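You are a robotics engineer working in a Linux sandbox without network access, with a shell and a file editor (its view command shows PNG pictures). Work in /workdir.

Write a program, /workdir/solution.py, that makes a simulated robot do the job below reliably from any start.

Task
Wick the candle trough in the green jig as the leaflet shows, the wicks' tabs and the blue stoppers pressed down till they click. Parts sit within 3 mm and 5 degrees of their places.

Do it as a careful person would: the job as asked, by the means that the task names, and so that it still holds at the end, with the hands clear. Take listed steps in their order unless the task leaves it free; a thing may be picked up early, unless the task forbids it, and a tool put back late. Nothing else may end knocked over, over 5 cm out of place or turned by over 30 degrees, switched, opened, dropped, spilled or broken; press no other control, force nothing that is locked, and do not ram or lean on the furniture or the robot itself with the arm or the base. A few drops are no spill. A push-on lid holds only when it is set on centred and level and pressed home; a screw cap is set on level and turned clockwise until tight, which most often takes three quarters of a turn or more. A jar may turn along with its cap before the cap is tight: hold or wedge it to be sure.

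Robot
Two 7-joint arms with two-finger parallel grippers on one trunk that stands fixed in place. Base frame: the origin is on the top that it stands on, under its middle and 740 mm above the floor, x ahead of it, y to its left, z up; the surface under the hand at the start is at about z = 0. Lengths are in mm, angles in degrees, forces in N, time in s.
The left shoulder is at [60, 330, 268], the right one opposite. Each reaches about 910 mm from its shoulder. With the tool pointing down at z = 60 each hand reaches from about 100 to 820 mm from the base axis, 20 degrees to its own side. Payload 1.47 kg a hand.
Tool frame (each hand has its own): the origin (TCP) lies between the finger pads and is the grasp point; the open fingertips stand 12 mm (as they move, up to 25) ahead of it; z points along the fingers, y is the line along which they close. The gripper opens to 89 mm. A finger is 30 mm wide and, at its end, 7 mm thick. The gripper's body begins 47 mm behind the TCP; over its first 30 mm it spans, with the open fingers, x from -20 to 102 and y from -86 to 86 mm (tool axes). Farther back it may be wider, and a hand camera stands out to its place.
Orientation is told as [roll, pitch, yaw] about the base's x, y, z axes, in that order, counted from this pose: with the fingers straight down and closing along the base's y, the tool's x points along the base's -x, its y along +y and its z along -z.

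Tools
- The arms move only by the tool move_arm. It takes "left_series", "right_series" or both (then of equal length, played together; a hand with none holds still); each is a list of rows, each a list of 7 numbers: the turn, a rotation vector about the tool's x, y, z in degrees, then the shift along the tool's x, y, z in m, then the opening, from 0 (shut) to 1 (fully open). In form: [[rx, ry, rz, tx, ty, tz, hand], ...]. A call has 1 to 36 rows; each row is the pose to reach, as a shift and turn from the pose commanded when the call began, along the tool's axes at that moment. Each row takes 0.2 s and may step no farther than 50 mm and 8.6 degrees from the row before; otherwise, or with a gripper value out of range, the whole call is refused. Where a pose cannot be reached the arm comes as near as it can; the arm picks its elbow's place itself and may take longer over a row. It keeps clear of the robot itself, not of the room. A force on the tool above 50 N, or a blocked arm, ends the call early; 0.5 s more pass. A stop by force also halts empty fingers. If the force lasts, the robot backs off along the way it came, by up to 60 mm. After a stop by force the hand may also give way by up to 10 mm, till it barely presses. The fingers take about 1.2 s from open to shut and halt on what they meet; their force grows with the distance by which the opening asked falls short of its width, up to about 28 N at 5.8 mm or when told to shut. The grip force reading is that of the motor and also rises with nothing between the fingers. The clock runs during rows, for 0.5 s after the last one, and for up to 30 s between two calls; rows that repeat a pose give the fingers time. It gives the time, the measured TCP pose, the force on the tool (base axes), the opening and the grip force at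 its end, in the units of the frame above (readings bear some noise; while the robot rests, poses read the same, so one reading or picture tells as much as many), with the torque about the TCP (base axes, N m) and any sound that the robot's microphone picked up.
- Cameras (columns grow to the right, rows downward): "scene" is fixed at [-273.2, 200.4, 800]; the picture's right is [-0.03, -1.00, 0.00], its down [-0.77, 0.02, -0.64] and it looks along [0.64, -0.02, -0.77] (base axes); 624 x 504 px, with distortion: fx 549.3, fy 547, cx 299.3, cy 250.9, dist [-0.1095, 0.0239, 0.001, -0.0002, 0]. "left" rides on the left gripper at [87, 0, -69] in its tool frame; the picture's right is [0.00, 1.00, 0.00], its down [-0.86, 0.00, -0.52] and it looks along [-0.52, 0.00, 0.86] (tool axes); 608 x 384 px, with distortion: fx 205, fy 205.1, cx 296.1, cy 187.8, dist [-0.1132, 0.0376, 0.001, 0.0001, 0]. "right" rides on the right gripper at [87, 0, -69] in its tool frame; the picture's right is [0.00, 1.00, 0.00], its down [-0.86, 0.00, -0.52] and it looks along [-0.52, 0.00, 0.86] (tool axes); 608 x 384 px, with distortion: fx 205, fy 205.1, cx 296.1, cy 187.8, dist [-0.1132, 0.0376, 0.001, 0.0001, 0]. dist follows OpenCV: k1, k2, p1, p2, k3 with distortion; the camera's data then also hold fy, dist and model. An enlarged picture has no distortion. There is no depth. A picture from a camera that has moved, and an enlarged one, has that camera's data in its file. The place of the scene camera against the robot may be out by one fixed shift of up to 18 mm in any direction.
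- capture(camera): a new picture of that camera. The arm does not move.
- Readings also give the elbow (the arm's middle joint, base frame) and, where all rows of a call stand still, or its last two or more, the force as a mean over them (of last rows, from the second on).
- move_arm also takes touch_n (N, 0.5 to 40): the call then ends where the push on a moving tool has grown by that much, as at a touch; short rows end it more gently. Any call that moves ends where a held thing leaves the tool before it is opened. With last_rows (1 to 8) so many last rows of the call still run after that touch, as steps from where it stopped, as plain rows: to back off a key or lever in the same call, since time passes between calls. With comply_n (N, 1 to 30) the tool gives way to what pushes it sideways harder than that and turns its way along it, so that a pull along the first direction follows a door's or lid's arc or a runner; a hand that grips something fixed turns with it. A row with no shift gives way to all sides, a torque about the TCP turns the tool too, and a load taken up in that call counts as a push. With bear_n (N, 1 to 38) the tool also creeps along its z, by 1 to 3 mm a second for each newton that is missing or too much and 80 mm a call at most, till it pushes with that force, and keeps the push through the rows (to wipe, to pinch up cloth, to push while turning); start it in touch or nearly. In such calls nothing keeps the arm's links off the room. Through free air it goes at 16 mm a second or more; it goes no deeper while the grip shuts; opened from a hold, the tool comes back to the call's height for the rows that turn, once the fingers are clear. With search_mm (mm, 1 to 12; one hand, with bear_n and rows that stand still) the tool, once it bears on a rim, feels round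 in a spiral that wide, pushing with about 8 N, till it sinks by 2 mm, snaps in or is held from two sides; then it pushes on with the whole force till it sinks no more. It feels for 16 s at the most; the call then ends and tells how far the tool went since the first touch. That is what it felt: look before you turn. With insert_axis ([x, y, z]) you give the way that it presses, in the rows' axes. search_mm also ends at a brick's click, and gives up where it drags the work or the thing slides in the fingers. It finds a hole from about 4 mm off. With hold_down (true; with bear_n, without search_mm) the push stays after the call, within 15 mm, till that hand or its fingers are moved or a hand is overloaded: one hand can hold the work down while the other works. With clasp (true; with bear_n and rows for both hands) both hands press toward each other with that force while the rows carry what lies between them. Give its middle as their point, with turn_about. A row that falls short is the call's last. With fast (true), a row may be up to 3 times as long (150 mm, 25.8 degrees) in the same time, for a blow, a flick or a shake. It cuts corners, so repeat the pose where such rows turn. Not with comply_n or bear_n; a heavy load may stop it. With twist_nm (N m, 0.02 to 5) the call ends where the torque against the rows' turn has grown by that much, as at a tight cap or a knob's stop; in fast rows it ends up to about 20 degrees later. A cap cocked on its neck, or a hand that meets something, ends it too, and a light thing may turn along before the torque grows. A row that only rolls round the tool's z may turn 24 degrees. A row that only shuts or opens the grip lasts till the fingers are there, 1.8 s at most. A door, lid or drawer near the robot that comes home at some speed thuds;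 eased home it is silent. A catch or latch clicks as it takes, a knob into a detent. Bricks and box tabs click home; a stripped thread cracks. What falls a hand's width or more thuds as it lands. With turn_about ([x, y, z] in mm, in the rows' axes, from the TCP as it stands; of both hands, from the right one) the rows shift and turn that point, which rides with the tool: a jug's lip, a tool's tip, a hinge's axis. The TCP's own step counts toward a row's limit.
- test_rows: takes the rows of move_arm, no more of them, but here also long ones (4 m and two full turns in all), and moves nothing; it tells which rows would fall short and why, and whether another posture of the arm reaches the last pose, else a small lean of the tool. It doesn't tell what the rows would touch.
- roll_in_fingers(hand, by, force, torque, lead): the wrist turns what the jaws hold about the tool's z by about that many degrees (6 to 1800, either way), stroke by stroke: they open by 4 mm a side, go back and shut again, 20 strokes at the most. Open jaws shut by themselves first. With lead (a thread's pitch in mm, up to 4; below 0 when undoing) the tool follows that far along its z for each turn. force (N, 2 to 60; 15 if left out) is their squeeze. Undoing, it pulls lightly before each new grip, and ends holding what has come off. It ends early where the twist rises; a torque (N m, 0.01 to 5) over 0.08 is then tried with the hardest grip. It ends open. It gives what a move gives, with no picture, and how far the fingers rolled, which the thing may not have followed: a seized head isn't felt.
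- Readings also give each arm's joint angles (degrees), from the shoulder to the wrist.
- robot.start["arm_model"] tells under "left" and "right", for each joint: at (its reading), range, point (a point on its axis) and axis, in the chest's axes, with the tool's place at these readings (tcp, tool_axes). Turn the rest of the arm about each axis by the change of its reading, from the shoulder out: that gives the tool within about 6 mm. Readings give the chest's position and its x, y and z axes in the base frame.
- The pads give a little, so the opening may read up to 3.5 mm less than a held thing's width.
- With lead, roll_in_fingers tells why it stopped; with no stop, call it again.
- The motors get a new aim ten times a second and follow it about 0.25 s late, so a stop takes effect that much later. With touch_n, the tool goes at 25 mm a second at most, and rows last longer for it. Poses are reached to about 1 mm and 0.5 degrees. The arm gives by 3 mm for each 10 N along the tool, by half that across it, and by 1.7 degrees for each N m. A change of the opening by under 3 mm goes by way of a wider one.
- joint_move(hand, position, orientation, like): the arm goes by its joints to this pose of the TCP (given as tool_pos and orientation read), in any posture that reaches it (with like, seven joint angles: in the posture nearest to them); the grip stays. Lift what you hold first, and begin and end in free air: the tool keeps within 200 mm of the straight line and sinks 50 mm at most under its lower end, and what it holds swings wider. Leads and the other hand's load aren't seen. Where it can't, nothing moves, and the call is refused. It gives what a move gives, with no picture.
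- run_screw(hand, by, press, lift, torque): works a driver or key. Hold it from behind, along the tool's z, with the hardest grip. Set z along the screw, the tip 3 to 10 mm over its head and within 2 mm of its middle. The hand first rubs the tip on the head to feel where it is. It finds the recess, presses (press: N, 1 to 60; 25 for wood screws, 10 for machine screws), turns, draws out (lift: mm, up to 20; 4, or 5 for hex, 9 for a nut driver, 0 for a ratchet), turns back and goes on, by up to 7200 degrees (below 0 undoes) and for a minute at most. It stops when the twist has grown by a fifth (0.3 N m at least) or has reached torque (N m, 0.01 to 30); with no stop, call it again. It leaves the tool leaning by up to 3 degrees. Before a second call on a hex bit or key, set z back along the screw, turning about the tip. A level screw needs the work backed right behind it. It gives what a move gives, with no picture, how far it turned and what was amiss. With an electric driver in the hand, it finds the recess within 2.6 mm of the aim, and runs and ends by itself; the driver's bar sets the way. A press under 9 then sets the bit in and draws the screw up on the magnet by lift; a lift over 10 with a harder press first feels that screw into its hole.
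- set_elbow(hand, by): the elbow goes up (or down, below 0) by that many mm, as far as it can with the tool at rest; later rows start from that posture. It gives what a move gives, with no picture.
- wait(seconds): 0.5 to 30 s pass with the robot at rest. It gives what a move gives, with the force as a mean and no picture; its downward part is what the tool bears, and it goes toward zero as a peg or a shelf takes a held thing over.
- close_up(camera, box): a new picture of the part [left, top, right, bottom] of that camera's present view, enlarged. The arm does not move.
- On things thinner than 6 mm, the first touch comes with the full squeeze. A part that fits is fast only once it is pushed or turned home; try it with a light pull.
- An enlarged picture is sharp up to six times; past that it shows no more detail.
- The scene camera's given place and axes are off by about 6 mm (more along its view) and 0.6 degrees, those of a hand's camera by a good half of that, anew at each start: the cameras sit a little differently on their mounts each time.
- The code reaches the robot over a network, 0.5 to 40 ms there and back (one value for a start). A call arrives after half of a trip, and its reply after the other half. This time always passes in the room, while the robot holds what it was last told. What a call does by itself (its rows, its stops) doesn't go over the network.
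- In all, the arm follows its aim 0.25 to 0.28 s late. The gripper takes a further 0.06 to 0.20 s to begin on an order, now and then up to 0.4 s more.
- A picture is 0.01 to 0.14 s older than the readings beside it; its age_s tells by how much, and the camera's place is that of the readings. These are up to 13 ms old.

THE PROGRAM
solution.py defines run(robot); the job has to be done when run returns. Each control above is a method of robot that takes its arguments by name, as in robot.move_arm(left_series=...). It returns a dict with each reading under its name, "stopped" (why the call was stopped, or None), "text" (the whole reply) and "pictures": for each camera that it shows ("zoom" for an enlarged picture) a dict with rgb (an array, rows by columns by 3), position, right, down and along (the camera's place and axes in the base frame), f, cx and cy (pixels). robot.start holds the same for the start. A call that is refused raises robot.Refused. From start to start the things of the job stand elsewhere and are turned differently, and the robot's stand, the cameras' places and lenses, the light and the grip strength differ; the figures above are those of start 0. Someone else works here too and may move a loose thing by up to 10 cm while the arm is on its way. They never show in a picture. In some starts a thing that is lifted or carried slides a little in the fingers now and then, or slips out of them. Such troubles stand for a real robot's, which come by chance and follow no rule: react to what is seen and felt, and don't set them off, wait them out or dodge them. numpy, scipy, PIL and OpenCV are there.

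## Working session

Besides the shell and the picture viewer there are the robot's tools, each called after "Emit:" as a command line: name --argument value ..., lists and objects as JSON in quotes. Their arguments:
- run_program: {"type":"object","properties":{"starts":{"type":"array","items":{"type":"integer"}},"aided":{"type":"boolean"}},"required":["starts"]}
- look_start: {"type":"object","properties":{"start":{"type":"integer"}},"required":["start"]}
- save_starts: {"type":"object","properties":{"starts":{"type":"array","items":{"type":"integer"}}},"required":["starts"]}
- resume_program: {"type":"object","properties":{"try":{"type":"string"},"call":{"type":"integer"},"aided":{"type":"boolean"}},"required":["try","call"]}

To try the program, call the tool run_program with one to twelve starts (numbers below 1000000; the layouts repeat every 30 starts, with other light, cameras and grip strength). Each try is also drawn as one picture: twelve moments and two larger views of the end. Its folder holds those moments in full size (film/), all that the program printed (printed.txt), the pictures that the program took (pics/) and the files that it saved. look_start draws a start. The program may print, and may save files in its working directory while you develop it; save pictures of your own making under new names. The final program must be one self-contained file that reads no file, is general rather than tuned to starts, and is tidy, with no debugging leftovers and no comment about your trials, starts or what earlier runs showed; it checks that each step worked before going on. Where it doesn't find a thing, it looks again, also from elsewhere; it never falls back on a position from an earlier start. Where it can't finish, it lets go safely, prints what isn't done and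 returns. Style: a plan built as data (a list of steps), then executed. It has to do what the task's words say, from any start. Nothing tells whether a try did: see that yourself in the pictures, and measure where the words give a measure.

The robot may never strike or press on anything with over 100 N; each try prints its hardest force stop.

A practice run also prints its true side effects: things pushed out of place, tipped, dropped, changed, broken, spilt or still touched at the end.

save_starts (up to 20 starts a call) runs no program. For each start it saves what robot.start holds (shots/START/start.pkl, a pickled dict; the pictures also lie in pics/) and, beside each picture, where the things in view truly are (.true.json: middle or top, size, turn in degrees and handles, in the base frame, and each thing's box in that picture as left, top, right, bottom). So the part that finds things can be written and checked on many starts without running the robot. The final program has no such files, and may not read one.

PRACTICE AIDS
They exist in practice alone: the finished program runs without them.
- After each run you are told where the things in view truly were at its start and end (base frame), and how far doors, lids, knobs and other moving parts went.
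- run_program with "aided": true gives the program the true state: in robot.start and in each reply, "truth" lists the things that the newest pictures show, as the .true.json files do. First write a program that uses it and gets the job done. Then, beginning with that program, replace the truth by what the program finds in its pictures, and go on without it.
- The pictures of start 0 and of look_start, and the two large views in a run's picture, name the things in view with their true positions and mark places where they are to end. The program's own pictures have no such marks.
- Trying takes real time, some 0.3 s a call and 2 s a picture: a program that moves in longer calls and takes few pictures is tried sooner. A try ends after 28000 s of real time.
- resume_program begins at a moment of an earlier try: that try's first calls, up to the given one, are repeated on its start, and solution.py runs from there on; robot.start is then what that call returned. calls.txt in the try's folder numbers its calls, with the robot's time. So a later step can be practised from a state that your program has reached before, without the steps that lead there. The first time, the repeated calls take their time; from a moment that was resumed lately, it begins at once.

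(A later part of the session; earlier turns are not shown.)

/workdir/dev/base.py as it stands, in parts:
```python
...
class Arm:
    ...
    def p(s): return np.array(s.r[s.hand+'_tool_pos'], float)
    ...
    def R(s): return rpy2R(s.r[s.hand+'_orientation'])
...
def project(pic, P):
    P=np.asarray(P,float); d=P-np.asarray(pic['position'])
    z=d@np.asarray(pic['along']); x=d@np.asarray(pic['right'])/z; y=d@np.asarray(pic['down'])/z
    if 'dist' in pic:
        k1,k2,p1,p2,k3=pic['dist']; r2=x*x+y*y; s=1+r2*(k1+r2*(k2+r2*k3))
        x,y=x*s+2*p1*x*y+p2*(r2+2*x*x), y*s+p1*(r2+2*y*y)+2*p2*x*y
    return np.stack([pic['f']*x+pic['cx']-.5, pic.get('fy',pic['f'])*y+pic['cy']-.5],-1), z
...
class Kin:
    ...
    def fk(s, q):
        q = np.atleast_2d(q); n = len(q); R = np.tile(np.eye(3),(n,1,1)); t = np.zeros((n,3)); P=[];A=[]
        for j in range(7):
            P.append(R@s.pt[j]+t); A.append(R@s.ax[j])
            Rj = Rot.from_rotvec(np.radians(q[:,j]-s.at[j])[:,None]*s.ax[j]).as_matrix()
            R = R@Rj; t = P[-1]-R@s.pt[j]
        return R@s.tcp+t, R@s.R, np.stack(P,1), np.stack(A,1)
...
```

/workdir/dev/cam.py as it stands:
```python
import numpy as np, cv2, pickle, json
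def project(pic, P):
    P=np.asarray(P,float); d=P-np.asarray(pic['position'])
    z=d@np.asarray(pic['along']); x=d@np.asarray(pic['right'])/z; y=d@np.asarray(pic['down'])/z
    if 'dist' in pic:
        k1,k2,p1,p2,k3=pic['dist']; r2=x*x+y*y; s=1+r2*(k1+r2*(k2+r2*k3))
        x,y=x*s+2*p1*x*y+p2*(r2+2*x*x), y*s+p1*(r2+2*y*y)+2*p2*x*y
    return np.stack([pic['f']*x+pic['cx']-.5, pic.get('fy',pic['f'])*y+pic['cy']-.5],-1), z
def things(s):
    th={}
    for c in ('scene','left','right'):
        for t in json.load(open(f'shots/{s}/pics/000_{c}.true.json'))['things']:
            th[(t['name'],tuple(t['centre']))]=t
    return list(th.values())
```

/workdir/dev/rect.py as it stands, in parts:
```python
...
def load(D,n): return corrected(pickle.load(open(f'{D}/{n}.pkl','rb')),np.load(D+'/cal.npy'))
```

Emit:
run_program --starts '[1,3,7,11,13,14,16,17,18]' --aided true

```text
start 1: the program ran to its end; ended at 4 s after 8 calls; force stops 0; side effects: none; picture: runs/011_start1/film.png
truly, at the start (base frame, mm): candle trough middle [169.0, 25.0, 23.0], turned -29.0 degrees; centring bar middle [-12.0, -117.0, 16.0], turned -49.0 degrees; trough wick middle [542.0, -268.0, 51.0], turned -65.0 degrees; wick stopper middle [232.0, -387.0, 18.0], turned -7.0 degrees; trough wick middle [561.0, -309.0, 51.0], turned -65.0 degrees; wick stopper middle [276.0, -394.0, 18.0], turned -7.0 degrees; trough wick middle [580.0, -350.0, 51.0], turned -65.0 degrees; wick stopper middle [321.0, -401.0, 18.0], turned -7.0 degrees; leaflet middle [548.0, 20.0, 133.0], turned -48.0 degrees; wick holder middle [561.0, -309.0, 7.0], turned -65.0 degrees; stopper holder middle [276.0, -394.0, 7.0], turned -9.0 degrees
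truly, at the end (base frame, mm): candle trough middle [169.0, 25.0, 23.0], turned -29.0 degrees; centring bar middle [-12.0, -117.0, 16.0], turned -49.0 degrees; trough wick middle [542.0, -268.0, 51.0], turned -65.0 degrees; wick stopper middle [232.0, -387.0, 18.0], turned -7.0 degrees; trough wick middle [561.0, -309.0, 51.0], turned -65.0 degrees; wick stopper middle [276.0, -394.0, 18.0], turned -7.0 degrees; trough wick middle [580.0, -350.0, 51.0], turned -65.0 degrees; wick stopper middle [321.0, -401.0, 18.0], turned -7.0 degrees
[[288.1, 4.9, 474.6], [-0.4, 44.8, -0.2], [23.8, 17.3, 16.2, 61.5, 32.3, 133.2, -123.4], [274.1, -431.6, 471.2], [-0.4, 44.7, -0.4], [-68.3, -10.6, 48.5, 87.8, -13.1, 140.3, 149.9]] None

start 3: the program ran to its end; ended at 3 s after 8 calls; force stops 0; side effects: none; picture: runs/011_start3/film.png
truly, at the start (base frame, mm): candle trough middle [620.0, 303.0, 23.0], turned -112.0 degrees; centring bar middle [472.0, 490.0, 16.0], turned -144.0 degrees; trough wick middle [184.0, 15.0, 51.0], turned -136.0 degrees; wick stopper middle [163.0, 131.0, 18.0], turned -155.0 degrees; trough wick middle [152.0, -17.0, 51.0], turned -136.0 degrees; wick stopper middle [121.0, 113.0, 18.0], turned -155.0 degrees; trough wick middle [120.0, -48.0, 51.0], turned -136.0 degrees; wick stopper middle [80.0, 96.0, 18.0], turned -155.0 degrees; leaflet middle [459.0, -23.0, 133.0], turned -122.0 degrees; wick holder middle [152.0, -17.0, 7.0], turned -136.0 degrees; stopper holder middle [121.0, 113.0, 7.0], turned -157.0 degrees; bar rest middle [464.0, 500.0, 6.0], turned -144.0 degrees
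truly, at the end (base frame, mm): candle trough middle [620.0, 303.0, 23.0], turned -112.0 degrees; centring bar middle [472.0, 490.0, 16.0], turned -144.0 degrees; trough wick middle [184.0, 15.0, 51.0], turned -136.0 degrees; wick stopper middle [163.0, 131.0, 18.0], turned -155.0 degrees; trough wick middle [152.0, -17.0, 51.0], turned -136.0 degrees; wick stopper middle [121.0, 113.0, 18.0], turned -155.0 degrees; trough wick middle [120.0, -48.0, 51.0], turned -136.0 degrees; wick stopper middle [80.0, 96.0, 18.0], turned -155.0 degrees; leaflet middle [459.0, -23.0, 133.0], turned -122.0 degrees; wick holder middle [152.0, -17.0, 7.0], turned -136.0 degrees; stopper holder middle [121.0, 113.0, 7.0], turned -157.0 degrees
[[204.8, 269.6, 483.6], [0.2, 44.7, -0.1], [48.0, -23.5, -28.1, 98.2, 11.8, 143.4, -147.3], [216.0, -33.4, 414.3], [0.3, 44.9, 0.2], [36.3, -3.6, 2.8, 96.2, 31.6, 120.9, -132.8]] None

start 7: the program ran to its end; ended at 4 s after 8 calls; force stops 0; side effects: none; picture: runs/011_start7/film.png
truly, at the start (base frame, mm): candle trough middle [431.0, 208.0, 23.0], turned -134.0 degrees; centring bar middle [256.0, 272.0, 16.0], turned -144.0 degrees; trough wick middle [111.0, -140.0, 51.0], turned -171.0 degrees; wick stopper middle [-65.0, -82.0, 18.0], turned -135.0 degrees; trough wick middle [66.0, -148.0, 51.0], turned -171.0 degrees; wick stopper middle [-99.0, -113.0, 18.0], turned -135.0 degrees; trough wick middle [22.0, -155.0, 51.0], turned -171.0 degrees; wick stopper middle [-132.0, -143.0, 18.0], turned -135.0 degrees; leaflet middle [429.0, -57.0, 133.0], turned -133.0 degrees; bar rest middle [248.0, 282.0, 6.0], turned -144.0 degrees
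truly, at the end (base frame, mm): candle trough middle [431.0, 208.0, 23.0], turned -134.0 degrees; centring bar middle [256.0, 272.0, 16.0], turned -144.0 degrees; trough wick middle [111.0, -140.0, 51.0], turned -171.0 degrees; wick stopper middle [-65.0, -82.0, 18.0], turned -135.0 degrees; trough wick middle [66.0, -148.0, 51.0], turned -171.0 degrees; wick stopper middle [-99.0, -113.0, 18.0], turned -135.0 degrees; trough wick middle [22.0, -155.0, 51.0], turned -171.0 degrees; wick stopper middle [-132.0, -143.0, 18.0], turned -135.0 degrees; leaflet middle [429.0, -57.0, 133.0], turned -133.0 degrees
[[211.5, 69.3, 454.2], [-0.4, 44.8, -0.4], [36.2, -6.8, -0.8, 93.0, 31.3, 128.3, -132.8], [200.3, -273.1, 505.5], [0.0, 44.5, 0.0], [65.2, -27.4, -38.3, 94.0, 13.5, 145.1, -135.7]] None

start 11: the program ran to its end; ended at 4 s after 8 calls; force stops 0; side effects: none; picture: runs/011_start11/film.png
truly, at the start (base frame, mm): candle trough middle [537.0, 310.0, 23.0], turned -146.0 degrees; centring bar middle [353.0, 418.0, 16.0], turned -142.0 degrees; trough wick middle [237.0, -48.0, 51.0], turned -131.0 degrees; wick stopper middle [169.0, 131.0, 18.0], turned -99.0 degrees; trough wick middle [207.0, -81.0, 51.0], turned -131.0 degrees; wick stopper middle [160.0, 87.0, 18.0], turned -99.0 degrees; trough wick middle [177.0, -115.0, 51.0], turned -131.0 degrees; wick stopper middle [151.0, 43.0, 18.0], turned -99.0 degrees; leaflet middle [593.0, 56.0, 133.0], turned -137.0 degrees; bar rest middle [344.0, 428.0, 6.0], turned -142.0 degrees; wick holder middle [207.0, -81.0, 7.0], turned -131.0 degrees; stopper holder middle [160.0, 87.0, 7.0], turned -102.0 degrees
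truly, at the end (base frame, mm): candle trough middle [537.0, 310.0, 23.0], turned -146.0 degrees; centring bar middle [353.0, 418.0, 16.0], turned -142.0 degrees; trough wick middle [237.0, -48.0, 51.0], turned -131.0 degrees; wick stopper middle [169.0, 131.0, 18.0], turned -99.0 degrees; trough wick middle [207.0, -81.0, 51.0], turned -131.0 degrees; wick stopper middle [160.0, 87.0, 18.0], turned -99.0 degrees; trough wick middle [177.0, -115.0, 51.0], turned -131.0 degrees; wick stopper middle [151.0, 43.0, 18.0], turned -99.0 degrees; wick holder middle [207.0, -81.0, 7.0], turned -131.0 degrees
[[198.8, 276.9, 451.2], [0.2, 44.8, 0.0], [66.2, -34.2, -38.5, 107.2, 9.1, 137.0, -135.7], [264.5, -142.3, 402.9], [0.1, 44.9, 0.1], [65.5, -8.7, -37.5, 100.3, 19.1, 125.3, -144.2]] None

start 13: the program ran to its end; ended at 3 s after 8 calls; force stops 0; side effects: none; picture: runs/011_start13/film.png
truly, at the start (base frame, mm): candle trough middle [111.0, 80.0, 23.0], turned -61.0 degrees; centring bar middle [10.0, -139.0, 16.0], turned -41.0 degrees; trough wick middle [518.0, -329.0, 51.0], turned -53.0 degrees; wick stopper middle [415.0, -383.0, 18.0], turned -53.0 degrees; trough wick middle [544.0, -365.0, 51.0], turned -53.0 degrees; wick stopper middle [440.0, -420.0, 18.0], turned -53.0 degrees; trough wick middle [571.0, -401.0, 51.0], turned -53.0 degrees; wick stopper middle [466.0, -457.0, 18.0], turned -53.0 degrees; leaflet middle [489.0, -36.0, 133.0], turned -32.0 degrees; stopper holder middle [440.0, -420.0, 7.0], turned -55.0 degrees; wick holder middle [544.0, -365.0, 7.0], turned -53.0 degrees
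truly, at the end (base frame, mm): candle trough middle [111.0, 80.0, 23.0], turned -61.0 degrees; centring bar middle [10.0, -139.0, 16.0], turned -41.0 degrees; trough wick middle [518.0, -329.0, 51.0], turned -53.0 degrees; wick stopper middle [415.0, -383.0, 18.0], turned -53.0 degrees; trough wick middle [544.0, -365.0, 51.0], turned -53.0 degrees; wick stopper middle [440.0, -420.0, 18.0], turned -53.0 degrees; trough wick middle [571.0, -401.0, 51.0], turned -53.0 degrees; wick stopper middle [466.0, -457.0, 18.0], turned -53.0 degrees
[[214.2, -55.4, 458.2], [0.0, 44.6, 0.0], [42.6, 10.9, 5.0, 73.0, 37.3, 123.4, -118.9], [171.5, -458.7, 489.1], [-0.1, 44.7, -0.2], [-55.9, -25.8, 24.3, 101.3, -22.2, 137.6, 131.2]] None

start 14: the program ran to its end; ended at 4 s after 8 calls; force stops 0; side effects: none; picture: runs/011_start14/film.png
truly, at the start (base frame, mm): candle trough middle [609.0, 293.0, 23.0], turned -84.0 degrees; centring bar middle [443.0, 513.0, 16.0], turned -139.0 degrees; trough wick middle [237.0, 38.0, 51.0], turned -148.0 degrees; wick stopper middle [127.0, 136.0, 18.0], turned -139.0 degrees; trough wick middle [199.0, 14.0, 51.0], turned -148.0 degrees; wick stopper middle [92.0, 107.0, 18.0], turned -139.0 degrees; trough wick middle [161.0, -10.0, 51.0], turned -148.0 degrees; wick stopper middle [57.0, 79.0, 18.0], turned -139.0 degrees; leaflet middle [427.0, -1.0, 133.0], turned -131.0 degrees; bar rest middle [434.0, 523.0, 6.0], turned -139.0 degrees; wick holder middle [199.0, 14.0, 7.0], turned -148.0 degrees
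truly, at the end (base frame, mm): candle trough middle [609.0, 293.0, 23.0], turned -84.0 degrees; centring bar middle [443.0, 513.0, 16.0], turned -139.0 degrees; trough wick middle [237.0, 38.0, 51.0], turned -148.0 degrees; wick stopper middle [127.0, 136.0, 18.0], turned -139.0 degrees; trough wick middle [199.0, 14.0, 51.0], turned -148.0 degrees; wick stopper middle [92.0, 107.0, 18.0], turned -139.0 degrees; trough wick middle [161.0, -10.0, 51.0], turned -148.0 degrees; wick stopper middle [57.0, 79.0, 18.0], turned -139.0 degrees; leaflet middle [427.0, -1.0, 133.0], turned -131.0 degrees
[[177.6, 364.4, 476.5], [0.0, 44.7, 0.1], [-43.0, -29.7, 25.0, 103.9, -9.6, 144.4, 148.9], [288.4, 17.5, 448.1], [0.1, 44.9, 0.1], [27.8, 18.1, 13.8, 64.6, 31.7, 128.9, -124.5]] None

start 16: the program ran to its end; ended at 4 s after 8 calls; force stops 0; side effects: none; picture: runs/011_start16/film.png
truly, at the start (base frame, mm): candle trough middle [460.0, 275.0, 23.0], turned -140.0 degrees; centring bar middle [389.0, 429.0, 16.0], turned -140.0 degrees; trough wick middle [136.0, -97.0, 51.0], turned -143.0 degrees; wick stopper middle [-5.0, 112.0, 18.0], turned -136.0 degrees; trough wick middle [100.0, -124.0, 51.0], turned -143.0 degrees; wick stopper middle [-38.0, 82.0, 18.0], turned -136.0 degrees; trough wick middle [64.0, -151.0, 51.0], turned -143.0 degrees; wick stopper middle [-72.0, 52.0, 18.0], turned -136.0 degrees; leaflet middle [469.0, -37.0, 133.0], turned -146.0 degrees; bar rest middle [381.0, 439.0, 6.0], turned -140.0 degrees; wick holder middle [100.0, -124.0, 7.0], turned -143.0 degrees
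truly, at the end (base frame, mm): candle trough middle [460.0, 275.0, 23.0], turned -140.0 degrees; centring bar middle [389.0, 429.0, 16.0], turned -140.0 degrees; trough wick middle [136.0, -97.0, 51.0], turned -143.0 degrees; wick stopper middle [-5.0, 112.0, 18.0], turned -136.0 degrees; trough wick middle [100.0, -124.0, 51.0], turned -143.0 degrees; wick stopper middle [-38.0, 82.0, 18.0], turned -136.0 degrees; trough wick middle [64.0, -151.0, 51.0], turned -143.0 degrees; wick stopper middle [-72.0, 52.0, 18.0], turned -136.0 degrees
[[248.2, 191.7, 423.0], [-0.2, 44.7, 0.0], [100.5, -35.3, -57.7, 103.9, 7.8, 124.5, -121.3], [200.7, -105.0, 470.5], [-0.2, 44.5, -0.1], [53.6, -12.2, -18.1, 94.9, 28.4, 130.5, -130.7]] None

start 17: the program ran to its end; ended at 4 s after 8 calls; force stops 0; side effects: none; picture: runs/011_start17/film.png
truly, at the start (base frame, mm): candle trough middle [339.0, 321.0, 23.0], turned -79.0 degrees; centring bar middle [185.0, 419.0, 16.0], turned -93.0 degrees; trough wick middle [214.0, -141.0, 51.0], turned -55.0 degrees; wick stopper middle [37.0, -110.0, 18.0], turned -72.0 degrees; trough wick middle [240.0, -178.0, 51.0], turned -55.0 degrees; wick stopper middle [49.0, -153.0, 18.0], turned -72.0 degrees; trough wick middle [266.0, -214.0, 51.0], turned -55.0 degrees; wick stopper middle [62.0, -197.0, 18.0], turned -72.0 degrees; leaflet middle [516.0, 49.0, 133.0], turned -86.0 degrees; wick holder middle [240.0, -178.0, 7.0], turned -55.0 degrees
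truly, at the end (base frame, mm): candle trough middle [339.0, 321.0, 23.0], turned -79.0 degrees; centring bar middle [185.0, 419.0, 16.0], turned -93.0 degrees; trough wick middle [214.0, -141.0, 51.0], turned -55.0 degrees; wick stopper middle [37.0, -110.0, 18.0], turned -72.0 degrees; trough wick middle [240.0, -178.0, 51.0], turned -55.0 degrees; wick stopper middle [49.0, -153.0, 18.0], turned -72.0 degrees; trough wick middle [266.0, -214.0, 51.0], turned -55.0 degrees; wick stopper middle [62.0, -197.0, 18.0], turned -72.0 degrees; wick holder middle [240.0, -178.0, 7.0], turned -55.0 degrees
[[195.5, 131.9, 440.1], [0.1, 44.5, 0.0], [63.4, -19.2, -26.6, 104.9, 23.3, 125.8, -131.2], [248.3, -190.1, 417.2], [0.0, 44.6, -0.1], [85.3, -24.6, -51.6, 104.4, 11.6, 125.7, -133.5]] None

start 18: the program ran to its end; ended at 4 s after 8 calls; force stops 0; side effects: none; picture: runs/011_start18/film.png
truly, at the start (base frame, mm): candle trough middle [256.0, 507.0, 23.0], turned -77.0 degrees; trough wick middle [214.0, -97.0, 51.0], turned -84.0 degrees; wick stopper middle [114.0, 38.0, 18.0], turned -88.0 degrees; trough wick middle [219.0, -141.0, 51.0], turned -84.0 degrees; wick stopper middle [114.0, -7.0, 18.0], turned -88.0 degrees; trough wick middle [223.0, -186.0, 51.0], turned -84.0 degrees; wick stopper middle [113.0, -52.0, 18.0], turned -88.0 degrees; leaflet middle [466.0, 100.0, 133.0], turned -73.0 degrees; wick holder middle [219.0, -141.0, 7.0], turned -84.0 degrees; stopper holder middle [114.0, -7.0, 7.0], turned -91.0 degrees
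truly, at the end (base frame, mm): candle trough middle [256.0, 507.0, 23.0], turned -77.0 degrees; centring bar middle [83.0, 509.0, 16.0], turned -63.0 degrees; trough wick middle [214.0, -97.0, 51.0], turned -84.0 degrees; wick stopper middle [114.0, 38.0, 18.0], turned -88.0 degrees; trough wick middle [219.0, -141.0, 51.0], turned -84.0 degrees; wick stopper middle [114.0, -7.0, 18.0], turned -88.0 degrees; trough wick middle [223.0, -186.0, 51.0], turned -84.0 degrees; wick stopper middle [113.0, -52.0, 18.0], turned -88.0 degrees; wick holder middle [219.0, -141.0, 7.0], turned -84.0 degrees; stopper holder middle [114.0, -7.0, 7.0], turned -91.0 degrees
[[199.0, 274.2, 467.4], [0.0, 44.6, 0.0], [65.2, -32.1, -37.8, 103.6, 10.6, 139.2, -135.9], [209.3, -78.4, 430.8], [0.1, 44.8, 0.0], [43.1, -9.4, -7.3, 99.3, 29.1, 124.8, -134.4]] None
```

```bash
cd /workdir && python - <<'E'
import pickle,cv2,numpy as np,glob
ims=[]
for f in ['runs/010_start0']+['runs/011_start%d'%s for s in (1,3,7,11,13,14,16,17,18)]:
    d=pickle.load(open(f+'/survey.pkl','rb'))
    ims.append([p['rgb'] for p in d['pics'] if p['cam']!='scene'])
for name,sel in (('a',range(0,5)),('b',range(5,10))):
    M=np.vstack([np.hstack([ims[i][k] for k in (0,2,3)]) for i in sel])
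    cv2.imwrite('v/%s.png'%name,M[:,:,::-1])
E
```

```text
(no output)
```

View /workdir/v/a.png

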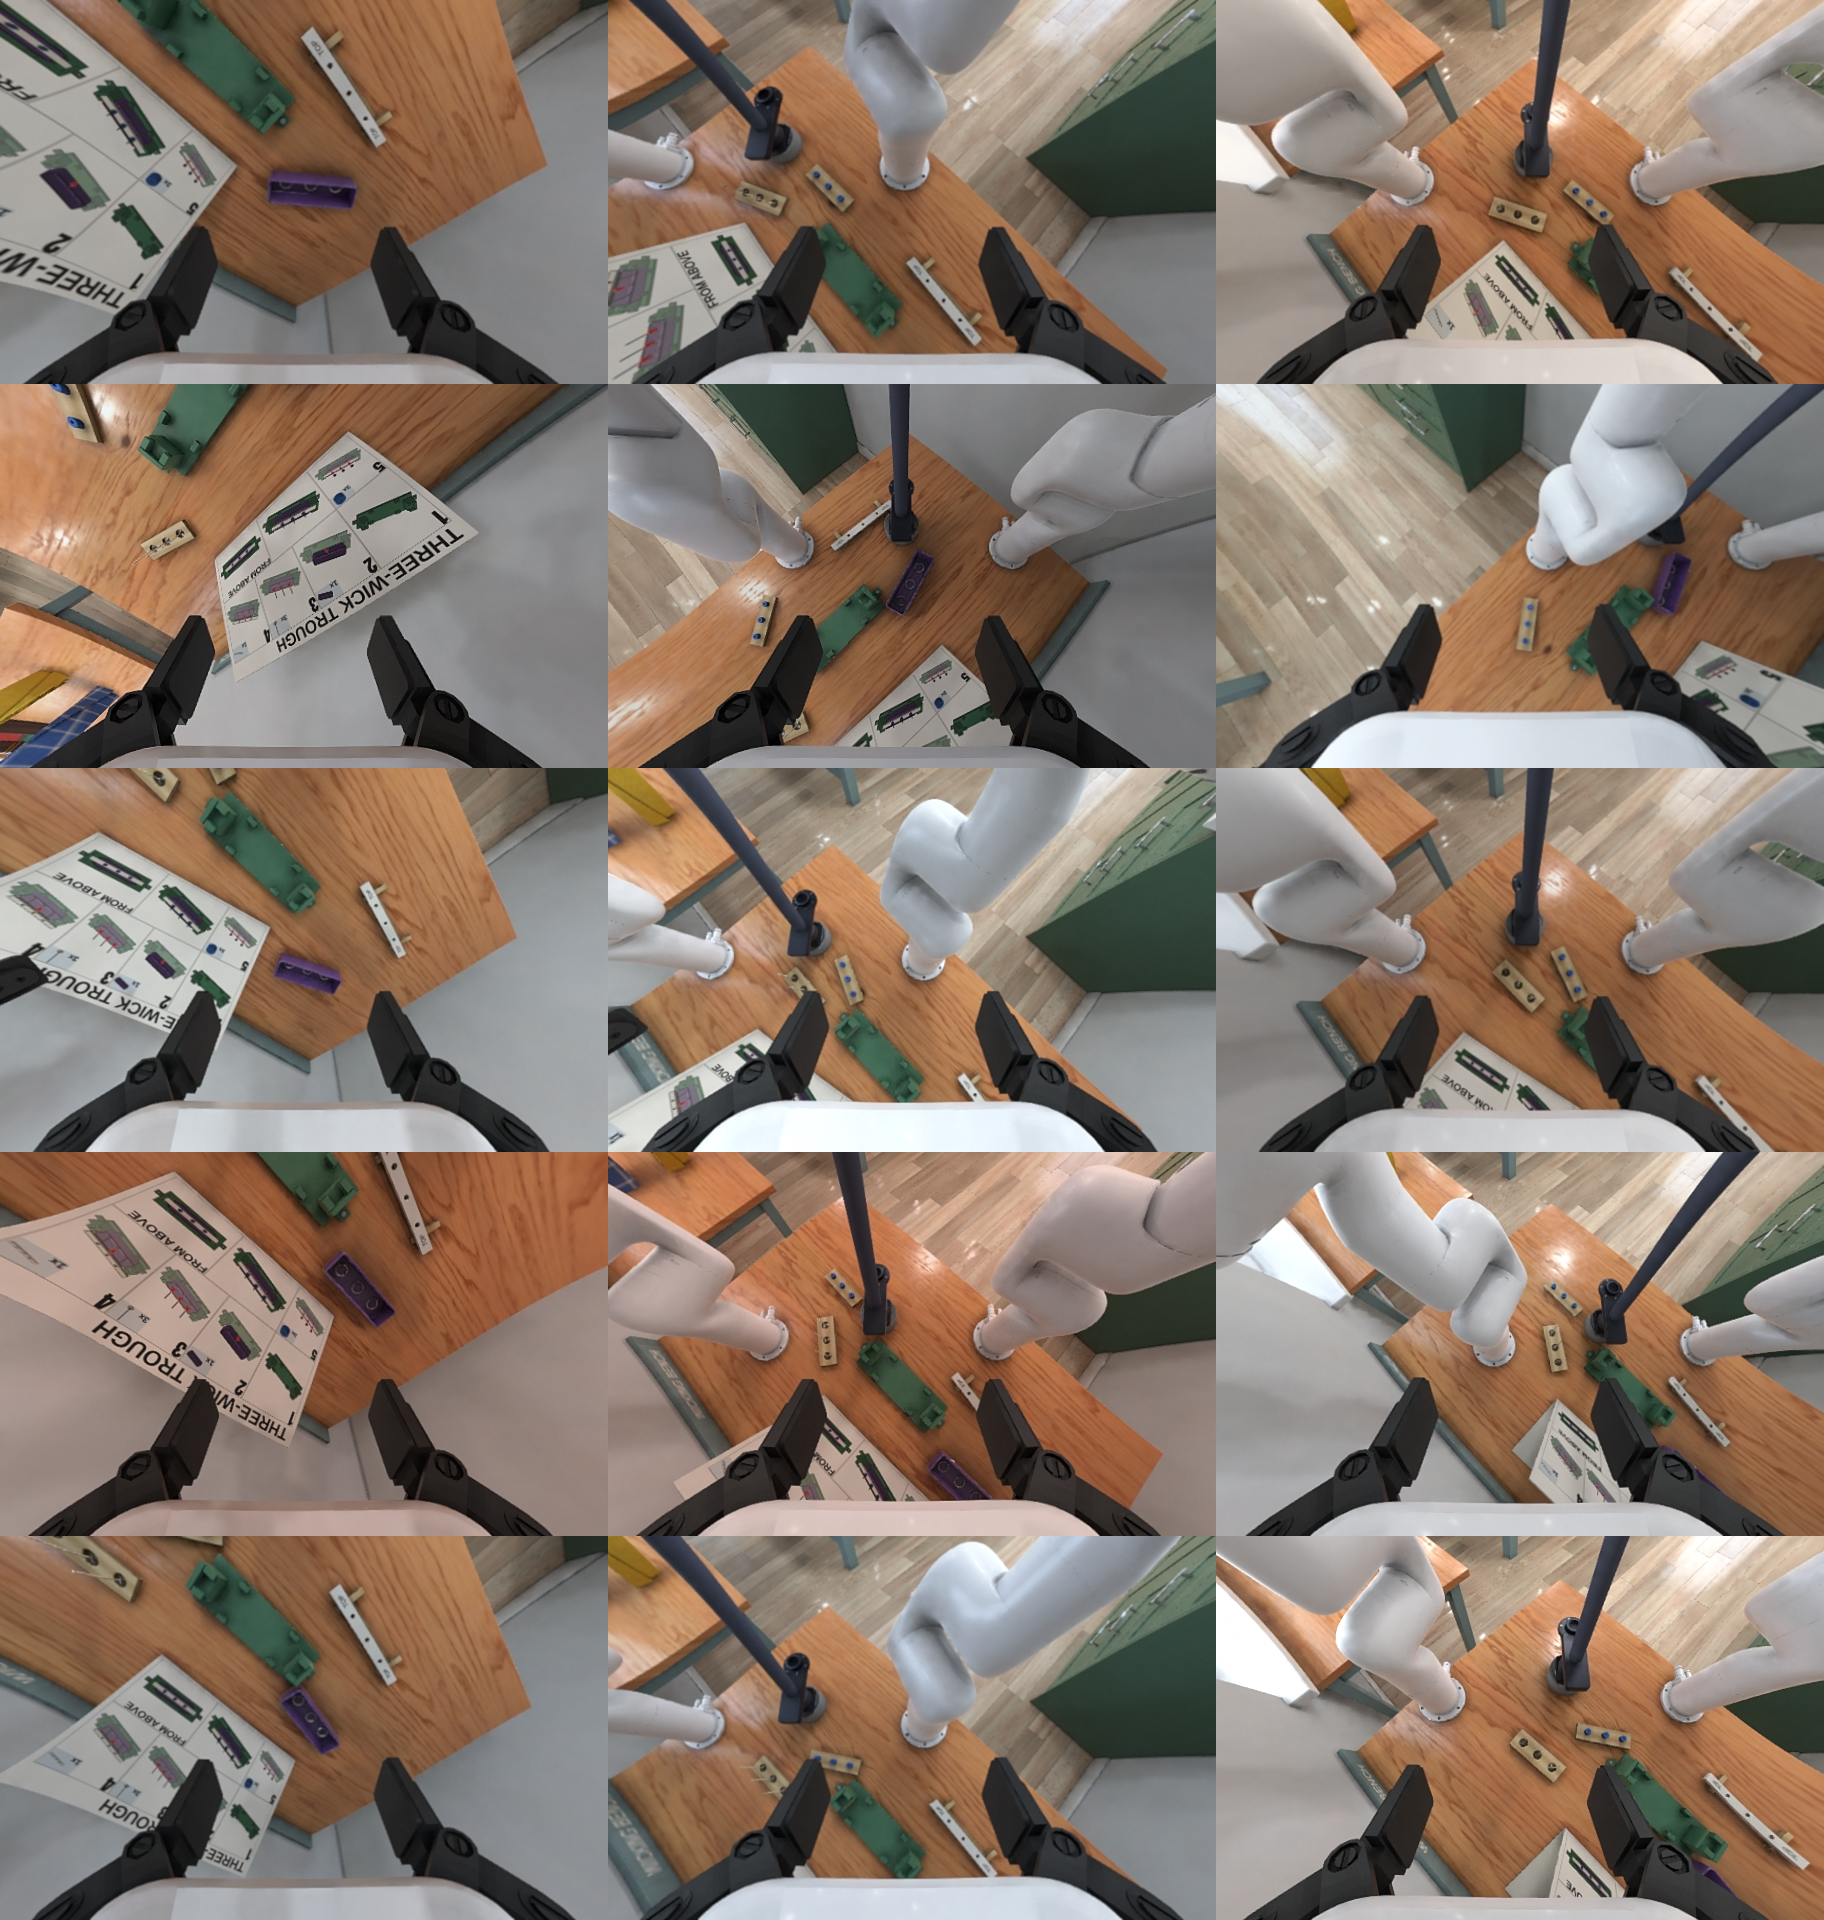

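```bash
cd /workdir && cat > dev/data.py <<'E'
import sys; sys.path.insert(0,'/workdir/dev')
from cam import *
import glob,os
def survey(s):
    """start dict, list of pics (with cam), truth list"""
    f=glob.glob('/workdir/runs/01[012]_start%d/survey.pkl'%s)
    d=pickle.load(open(f[0],'rb')); st=d['start']
    pics=[dict(p,cam=c,tag='start',read=st) for c,p in st['pictures'].items()]+d['pics']
    th={}
    for r in [st]+[p['read'] for p in d['pics']]:
        for t in r.get('truth',[]): th[(t['name'],tuple(t['centre']))]=t
    return st,pics,list(th.values())
SS=[0,1,3,7,11,13,14,16,17,18]
def place(t,P):
    a=np.radians(t['yaw']); R=np.array([[np.cos(a),-np.sin(a),0],[np.sin(a),np.cos(a),0],[0,0,1]])
    return np.asarray(P,float)@R.T+[t['centre'][0],t['centre'][1],0]
E
python - <<'E'
import sys; sys.path.insert(0,'dev')
from data import *
import matplotlib; matplotlib.use('Agg')
import matplotlib.pyplot as plt
E
python - <<'E'
import sys; sys.path.insert(0,'dev')
from data import *
def uv(rgb):
    l=np.log(rgb.astype('f4')+6); return np.stack([l[...,0]-l[...,1],l[...,2]-l[...,1]],-1)
def mode(U,c,r,n=12):
    c=np.array(c,float)
    for i in range(n):
        m=((U-c)**2).sum(1)<r*r
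        c=U[m].mean(0)
    return c,m.mean()
tiles=[]
for s in SS:
    st,pics,T=survey(s); row=[]
    for c in ('left','right','scene'):
        I=np.concatenate([cv2.GaussianBlur(p['rgb'],(0,0),0.7).reshape(-1,3) for p in pics if p['cam']==c and p['tag']!='start'])
        U=uv(I); b=I.max(1)
        g,_=mode(U[(b>100)&(b<245)],(0,0),0.12); w,_=mode(U[b>50],g+(0.45,-0.45),0.2)
        print(s,c,'grey',g.round(2),'wood',w.round(2),'diff',(w-g).round(2))
        H=np.histogram2d(*(U[b>25]-g).T,bins=180,range=[[-.9,.9],[-.9,.9]])[0]
        im=np.clip(np.log1p(H)*40,0,255).astype('u1'); im=cv2.cvtColor(im,cv2.COLOR_GRAY2BGR); im[90]|=np.array([0,0,90],'u1'); im[:,90]|=np.array([0,0,90],'u1')
        row.append(im)
    tiles.append(np.hstack(row))
cv2.imwrite('v/a.png',np.vstack([np.hstack(tiles[i*2:i*2+2]) for i in range(5)]))
E
```

```text
0 left grey [ 0.01 -0.01] wood [ 0.36 -0.36] diff [ 0.35 -0.36]
0 right grey [ 0.06 -0.06] wood [ 0.41 -0.41] diff [ 0.35 -0.35]
0 scene grey [ 0.04 -0.03] wood [ 0.4  -0.41] diff [ 0.37 -0.38]
1 left grey [0.01 0.  ] wood [ 0.35 -0.35] diff [ 0.34 -0.35]
1 right grey [-0.01 -0.01] wood [ 0.33 -0.36] diff [ 0.34 -0.35]
1 scene grey [ 0.01 -0.02] wood [ 0.36 -0.38] diff [ 0.35 -0.37]
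3 left grey [-0.02  0.01] wood [ 0.33 -0.35] diff [ 0.35 -0.36]
3 right grey [ 0.02 -0.02] wood [ 0.37 -0.38] diff [ 0.35 -0.36]
3 scene grey [ 0.02 -0.01] wood [ 0.36 -0.33] diff [ 0.33 -0.32]
7 left grey [ 0.12 -0.05] wood [ 0.48 -0.42] diff [ 0.36 -0.37]
7 right grey [ 0.01 -0.01] wood [ 0.35 -0.36] diff [ 0.34 -0.36]
7 scene grey [-0.02  0.01] wood [ 0.33 -0.37] diff [ 0.36 -0.38]
11 left grey [-0.02  0.02] wood [ 0.33 -0.34] diff [ 0.35 -0.36]
11 right grey [ 0.03 -0.02] wood [ 0.37 -0.37] diff [ 0.34 -0.35]
11 scene grey [ 0.04 -0.02] wood [ 0.35 -0.33] diff [ 0.32 -0.31]
13 left grey [ 0.04 -0.02] wood [ 0.38 -0.37] diff [ 0.34 -0.35]
13 right grey [-0.    0.01] wood [ 0.36 -0.36] diff [ 0.36 -0.37]
13 scene grey [ 0.03 -0.02] wood [ 0.39 -0.4 ] diff [ 0.36 -0.38]
14 left grey [ 0.02 -0.03] wood [ 0.38 -0.38] diff [ 0.35 -0.36]
14 right grey [-0.03  0.  ] wood [ 0.32 -0.35] diff [ 0.35 -0.35]
14 scene grey [ 0.03 -0.03] wood [ 0.39 -0.4 ] diff [ 0.36 -0.36]
16 left grey [ 0.02 -0.02] wood [ 0.37 -0.38] diff [ 0.35 -0.36]
16 right grey [ 0.02 -0.02] wood [ 0.38 -0.39] diff [ 0.35 -0.37]
16 scene grey [ 0.02 -0.04] wood [ 0.39 -0.42] diff [ 0.36 -0.38]
17 left grey [-0.03  0.01] wood [ 0.32 -0.35] diff [ 0.35 -0.36]
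17 right grey [ 0.01 -0.  ] wood [ 0.36 -0.36] diff [ 0.35 -0.35]
17 scene grey [ 0.04 -0.01] wood [ 0.4  -0.39] diff [ 0.36 -0.37]
18 left grey [ 0.02 -0.  ] wood [ 0.37 -0.37] diff [ 0.36 -0.36]
18 right grey [ 0.05 -0.02] wood [ 0.41 -0.39] diff [ 0.36 -0.37]
18 scene grey [ 0.02 -0.01] wood [ 0.38 -0.38] diff [ 0.36 -0.37]Traceback (most recent call last):
  File "<stdin>", line 3, in <module>
ModuleNotFoundError: No module named 'matplotlib'
```

View /workdir/v/a.png

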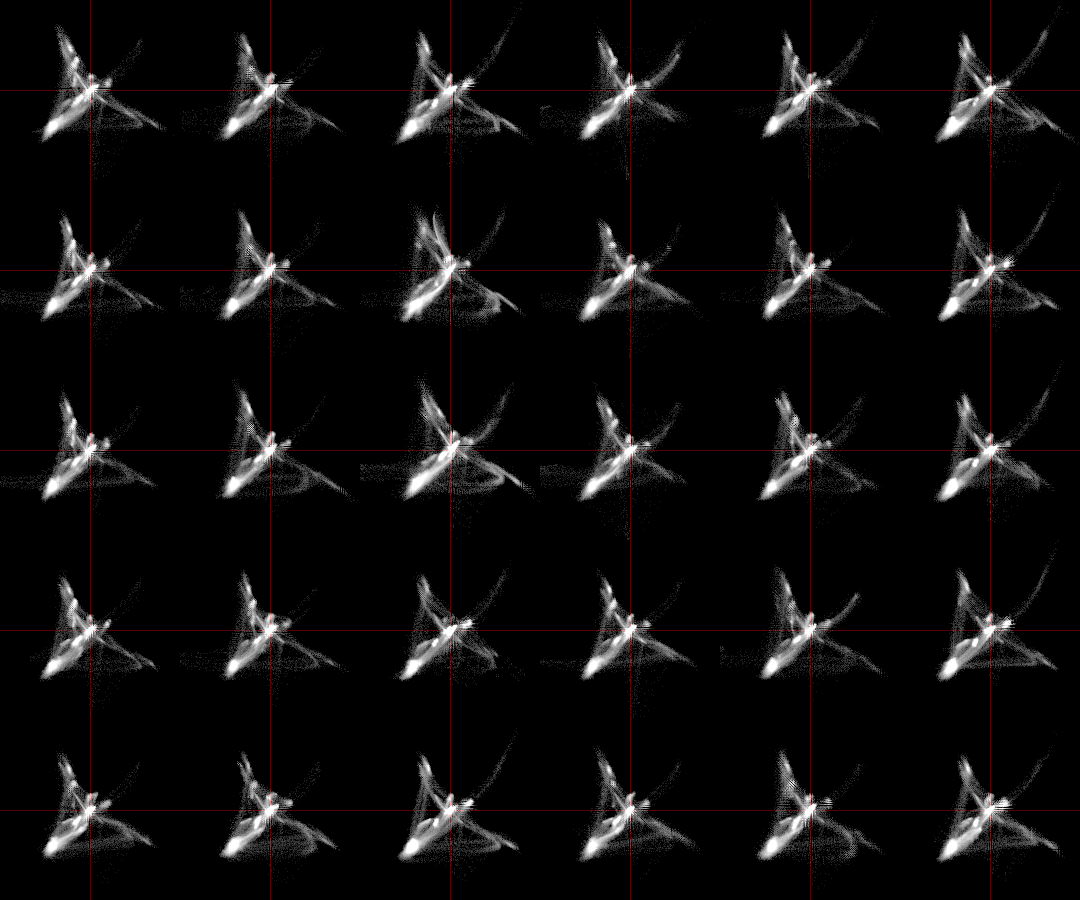

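```bash
cd /workdir && python - <<'E'
import sys; sys.path.insert(0,'dev')
from data import *
def uv(rgb):
    l=np.log(rgb.astype('f4')+6); return np.stack([l[...,0]-l[...,1],l[...,2]-l[...,1]],-1)
def mode(U,c,r,n=12):
    c=np.array(c,float)
    for i in range(n): c=U[((U-c)**2).sum(1)<r*r].mean(0)
    return c
pts={'wick holder':[(x,y,14) for x in(-60,-22,22,60) for y in (-15,15)],'stopper holder':[(x,y,14) for x in(-62,-22,22,62) for y in (-8,8)],
 'centring bar':[(x,0,20) for x in(-70,-38,-27,-15,15,27,38,70)],'candle trough':[(x,y,46) for x in(-60,0,60) for y in(-25,0,25)],'wick stopper':[(3,0,25),(-3,0,25)],
 'leaflet':[(x,-96.5+134*t,265*t) for x in(-190,-100,0,100,190) for t in(.03,.97)]}
out={k:[] for k in pts}; leaf=[]; maps=[]
for s in SS:
    st,pics,T=survey(s)
    xs=np.arange(1100,-600,-5); ys=np.arange(1000,-1000,-5); X,Y=np.meshgrid(xs,ys,indexing='ij'); num=0;den=0.01
    for p in pics:
        if p['cam']=='scene': continue
        I=cv2.GaussianBlur(p['rgb'],(0,0),0.6); U=uv(I); b=I.max(2)
        w=mode(U[b>50],(0.37,-0.37),0.2); U=U-(w-(0.35,-0.36)); wood=((U-(0.35,-0.36))**2).sum(-1)<.15**2
        gw=np.median(I[...,1][wood])
        q,z=project(p,np.stack([X,Y,0*X],-1)); ok=(z>0.4*np.linalg.norm(np.stack([X,Y,0*X],-1)-p['position'],axis=-1))
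        m=cv2.remap(wood.astype('f4'),q[...,0].astype('f4'),q[...,1].astype('f4'),1)*ok; num=num+m
        for t in T:
            if t['name'] in pts:
                q,z=project(p,place(t,pts[t['name']]))
                for (u,v),zz in zip(q,z):
                    if zz>100 and 0<u<607 and 0<v<220: out[t['name']].append([*U[int(v+.5),int(u+.5)],I[int(v+.5),int(u+.5),1]/gw])
    im=cv2.cvtColor((np.clip(num/3,0,1)*255).astype('u1'),cv2.COLOR_GRAY2BGR); cv2.circle(im,(200,220),4,(0,0,255),-1); cv2.putText(im,str(s),(5,25),0,1,(0,255,255),2); maps.append(im)
    t=[t for t in T if t['name']=='leaflet'][0]; p=[p for p in pics if p['cam']=='left'][1]
    A,B=np.meshgrid(np.arange(-230,230.),np.arange(320,-20.,-1)); q,z=project(p,place(t,np.stack([A,-96.5+134*B/297,265*B/297],-1)))
    if len(leaf)<4: leaf.append(cv2.remap(p['rgb'],q[...,0].astype('f4'),q[...,1].astype('f4'),1)[:,:,::-1])
for k,v in out.items(): print(k,len(v),np.percentile(v,[15,50,85],axis=0).T.round(2).tolist())
M=np.vstack([np.hstack(maps[:5]),np.hstack(maps[5:])]); L=np.hstack(leaf)
cv2.imwrite('v/a.png',np.vstack([M,np.pad(L,((0,0),(0,M.shape[1]-L.shape[1]),(0,0)))]))
E
```

```text
wick holder 188 [[0.09, 0.11, 0.14], [-0.27, -0.23, -0.2], [1.21, 1.38, 1.65]]
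stopper holder 109 [[0.1, 0.13, 0.16], [-0.28, -0.23, -0.19], [1.1, 1.26, 1.38]]
centring bar 231 [[-0.02, -0.01, 0.0], [-0.03, -0.01, 0.0], [1.61, 1.78, 1.91]]
candle trough 244 [[0.18, 0.26, 0.33], [0.19, 0.39, 0.58], [0.25, 0.41, 0.65]]
wick stopper 124 [[-0.41, -0.28, -0.01], [0.09, 0.41, 0.49], [0.55, 0.71, 1.02]]
leaflet 223 [[0.01, 0.02, 0.04], [-0.06, -0.04, -0.02], [1.35, 1.56, 1.84]]
```

View /workdir/v/a.png

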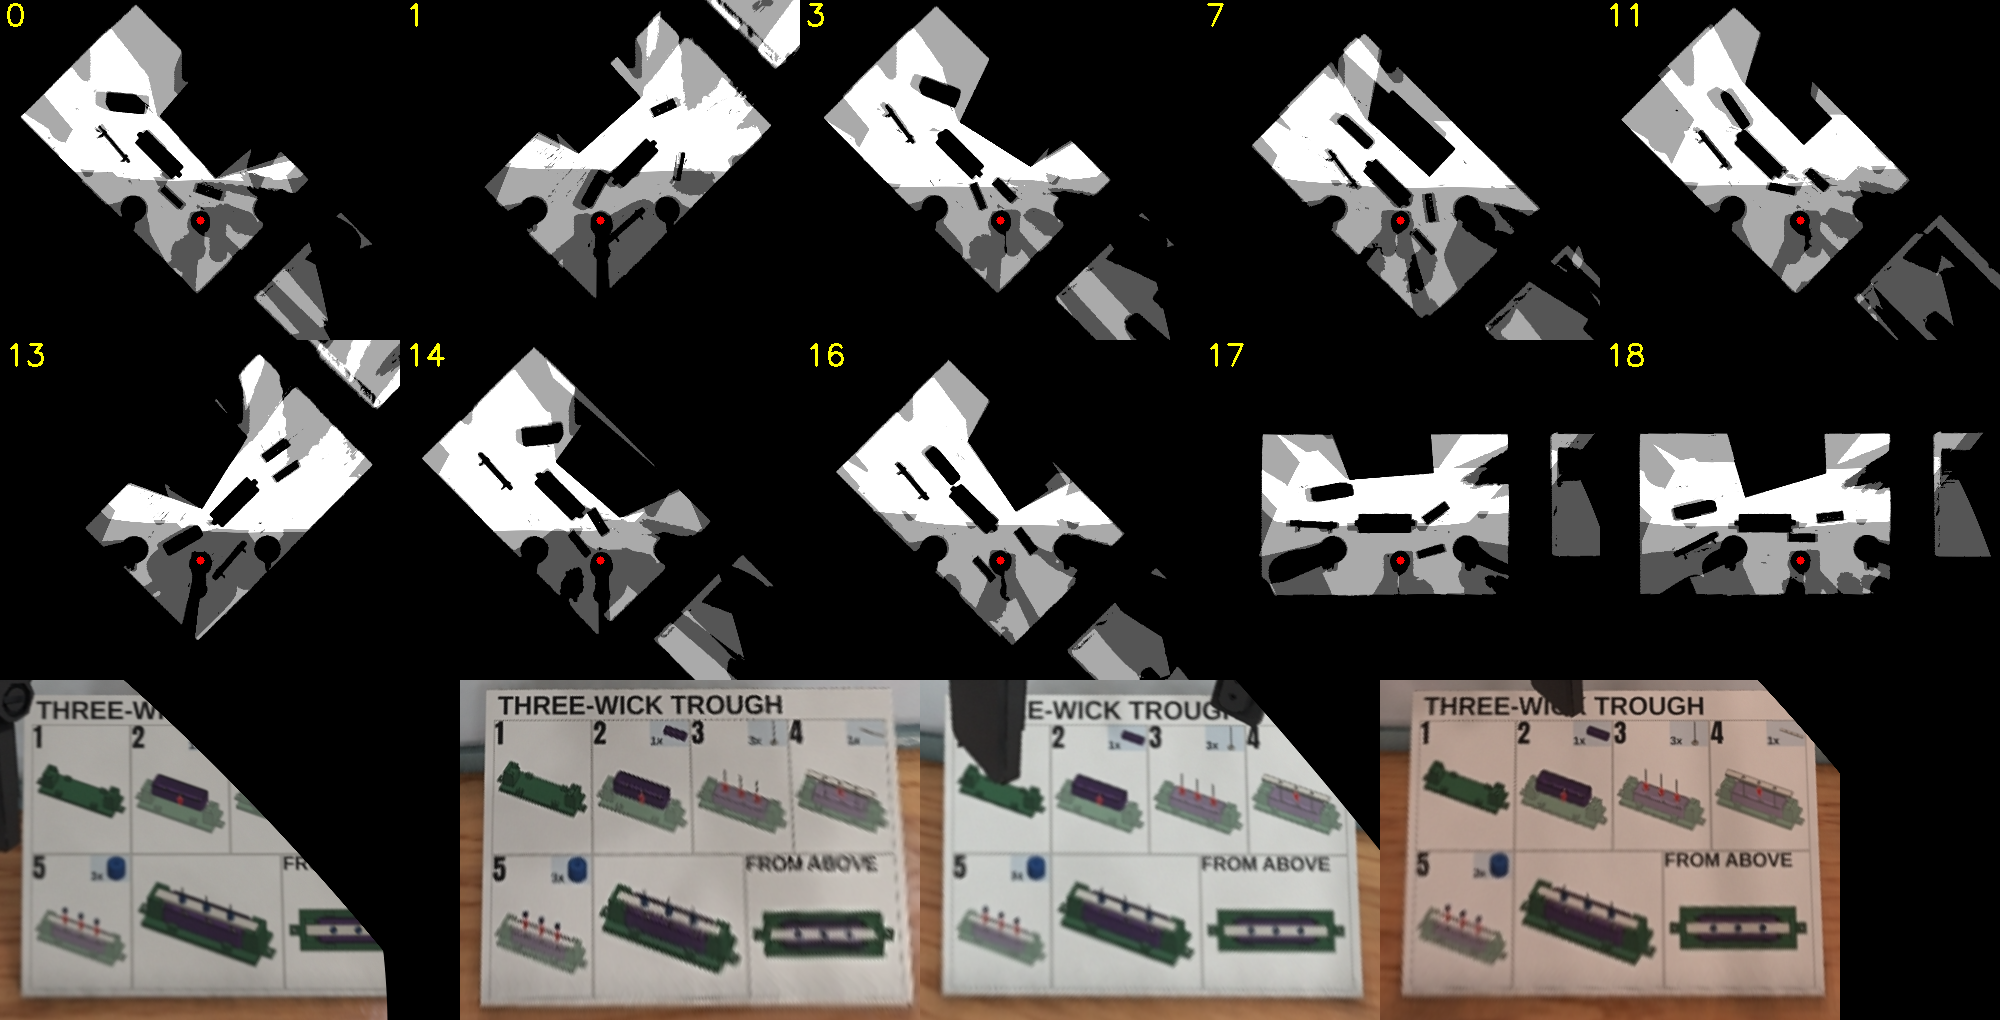

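```bash
mkdir -p /workdir/parts && cd /workdir && cat > dev/ov.py <<'E'
import sys; sys.path.insert(0,'dev')
from data import *
from base import Kin, Rot
def caps(k,q):
    tp,tR,P,A=k.fk(q); P,A=P[0],A[0]; tp=tp[0]; tR=tR[0]
    S,U,E,W,F=P[0],P[2],P[3],P[4],P[6]; a2,a4,a5,a6,a7=A[1],A[3],A[4],A[5],A[6]
    K=W+a5*((E-W)@a5)
    return dict(S=S,U=U,E=E,W=W,F=F,K=K,S2=S+80*a2,E2=E+80*a4,W2=W+60*a6,T=tp), [('S','U'),('U','E'),('E','K'),('K','W'),('W','F'),('F','T'),('S','S2'),('E','E2'),('W','W2')]
if __name__=='__main__':
    ims=[]
    for s in (2,12,4,14,7,13):
        d=pickle.load(open(f'shots/{s}/start.pkl','rb')); p=d['pictures']['scene']; im=cv2.resize(p['rgb'][:,:,::-1],None,fx=1,fy=1)
        for h in('left','right'):
            k=Kin(d,h); pts,ls=caps(k,np.array(d[h+'_joint angles']))
            for a,b in ls:
                q,z=project(p,np.array([pts[a],pts[b]])); 
                if z.min()>50: cv2.line(im,tuple(q[0].astype(int)),tuple(q[1].astype(int)),(0,0,255) if b[-1]=='2' else (255,0,0),1,16)
        ims.append(im)
    cv2.imwrite('v/a.png',np.vstack([np.hstack(ims[:3]),np.hstack(ims[3:])]))
E
python dev/ov.py
```

```text
(no output)
```

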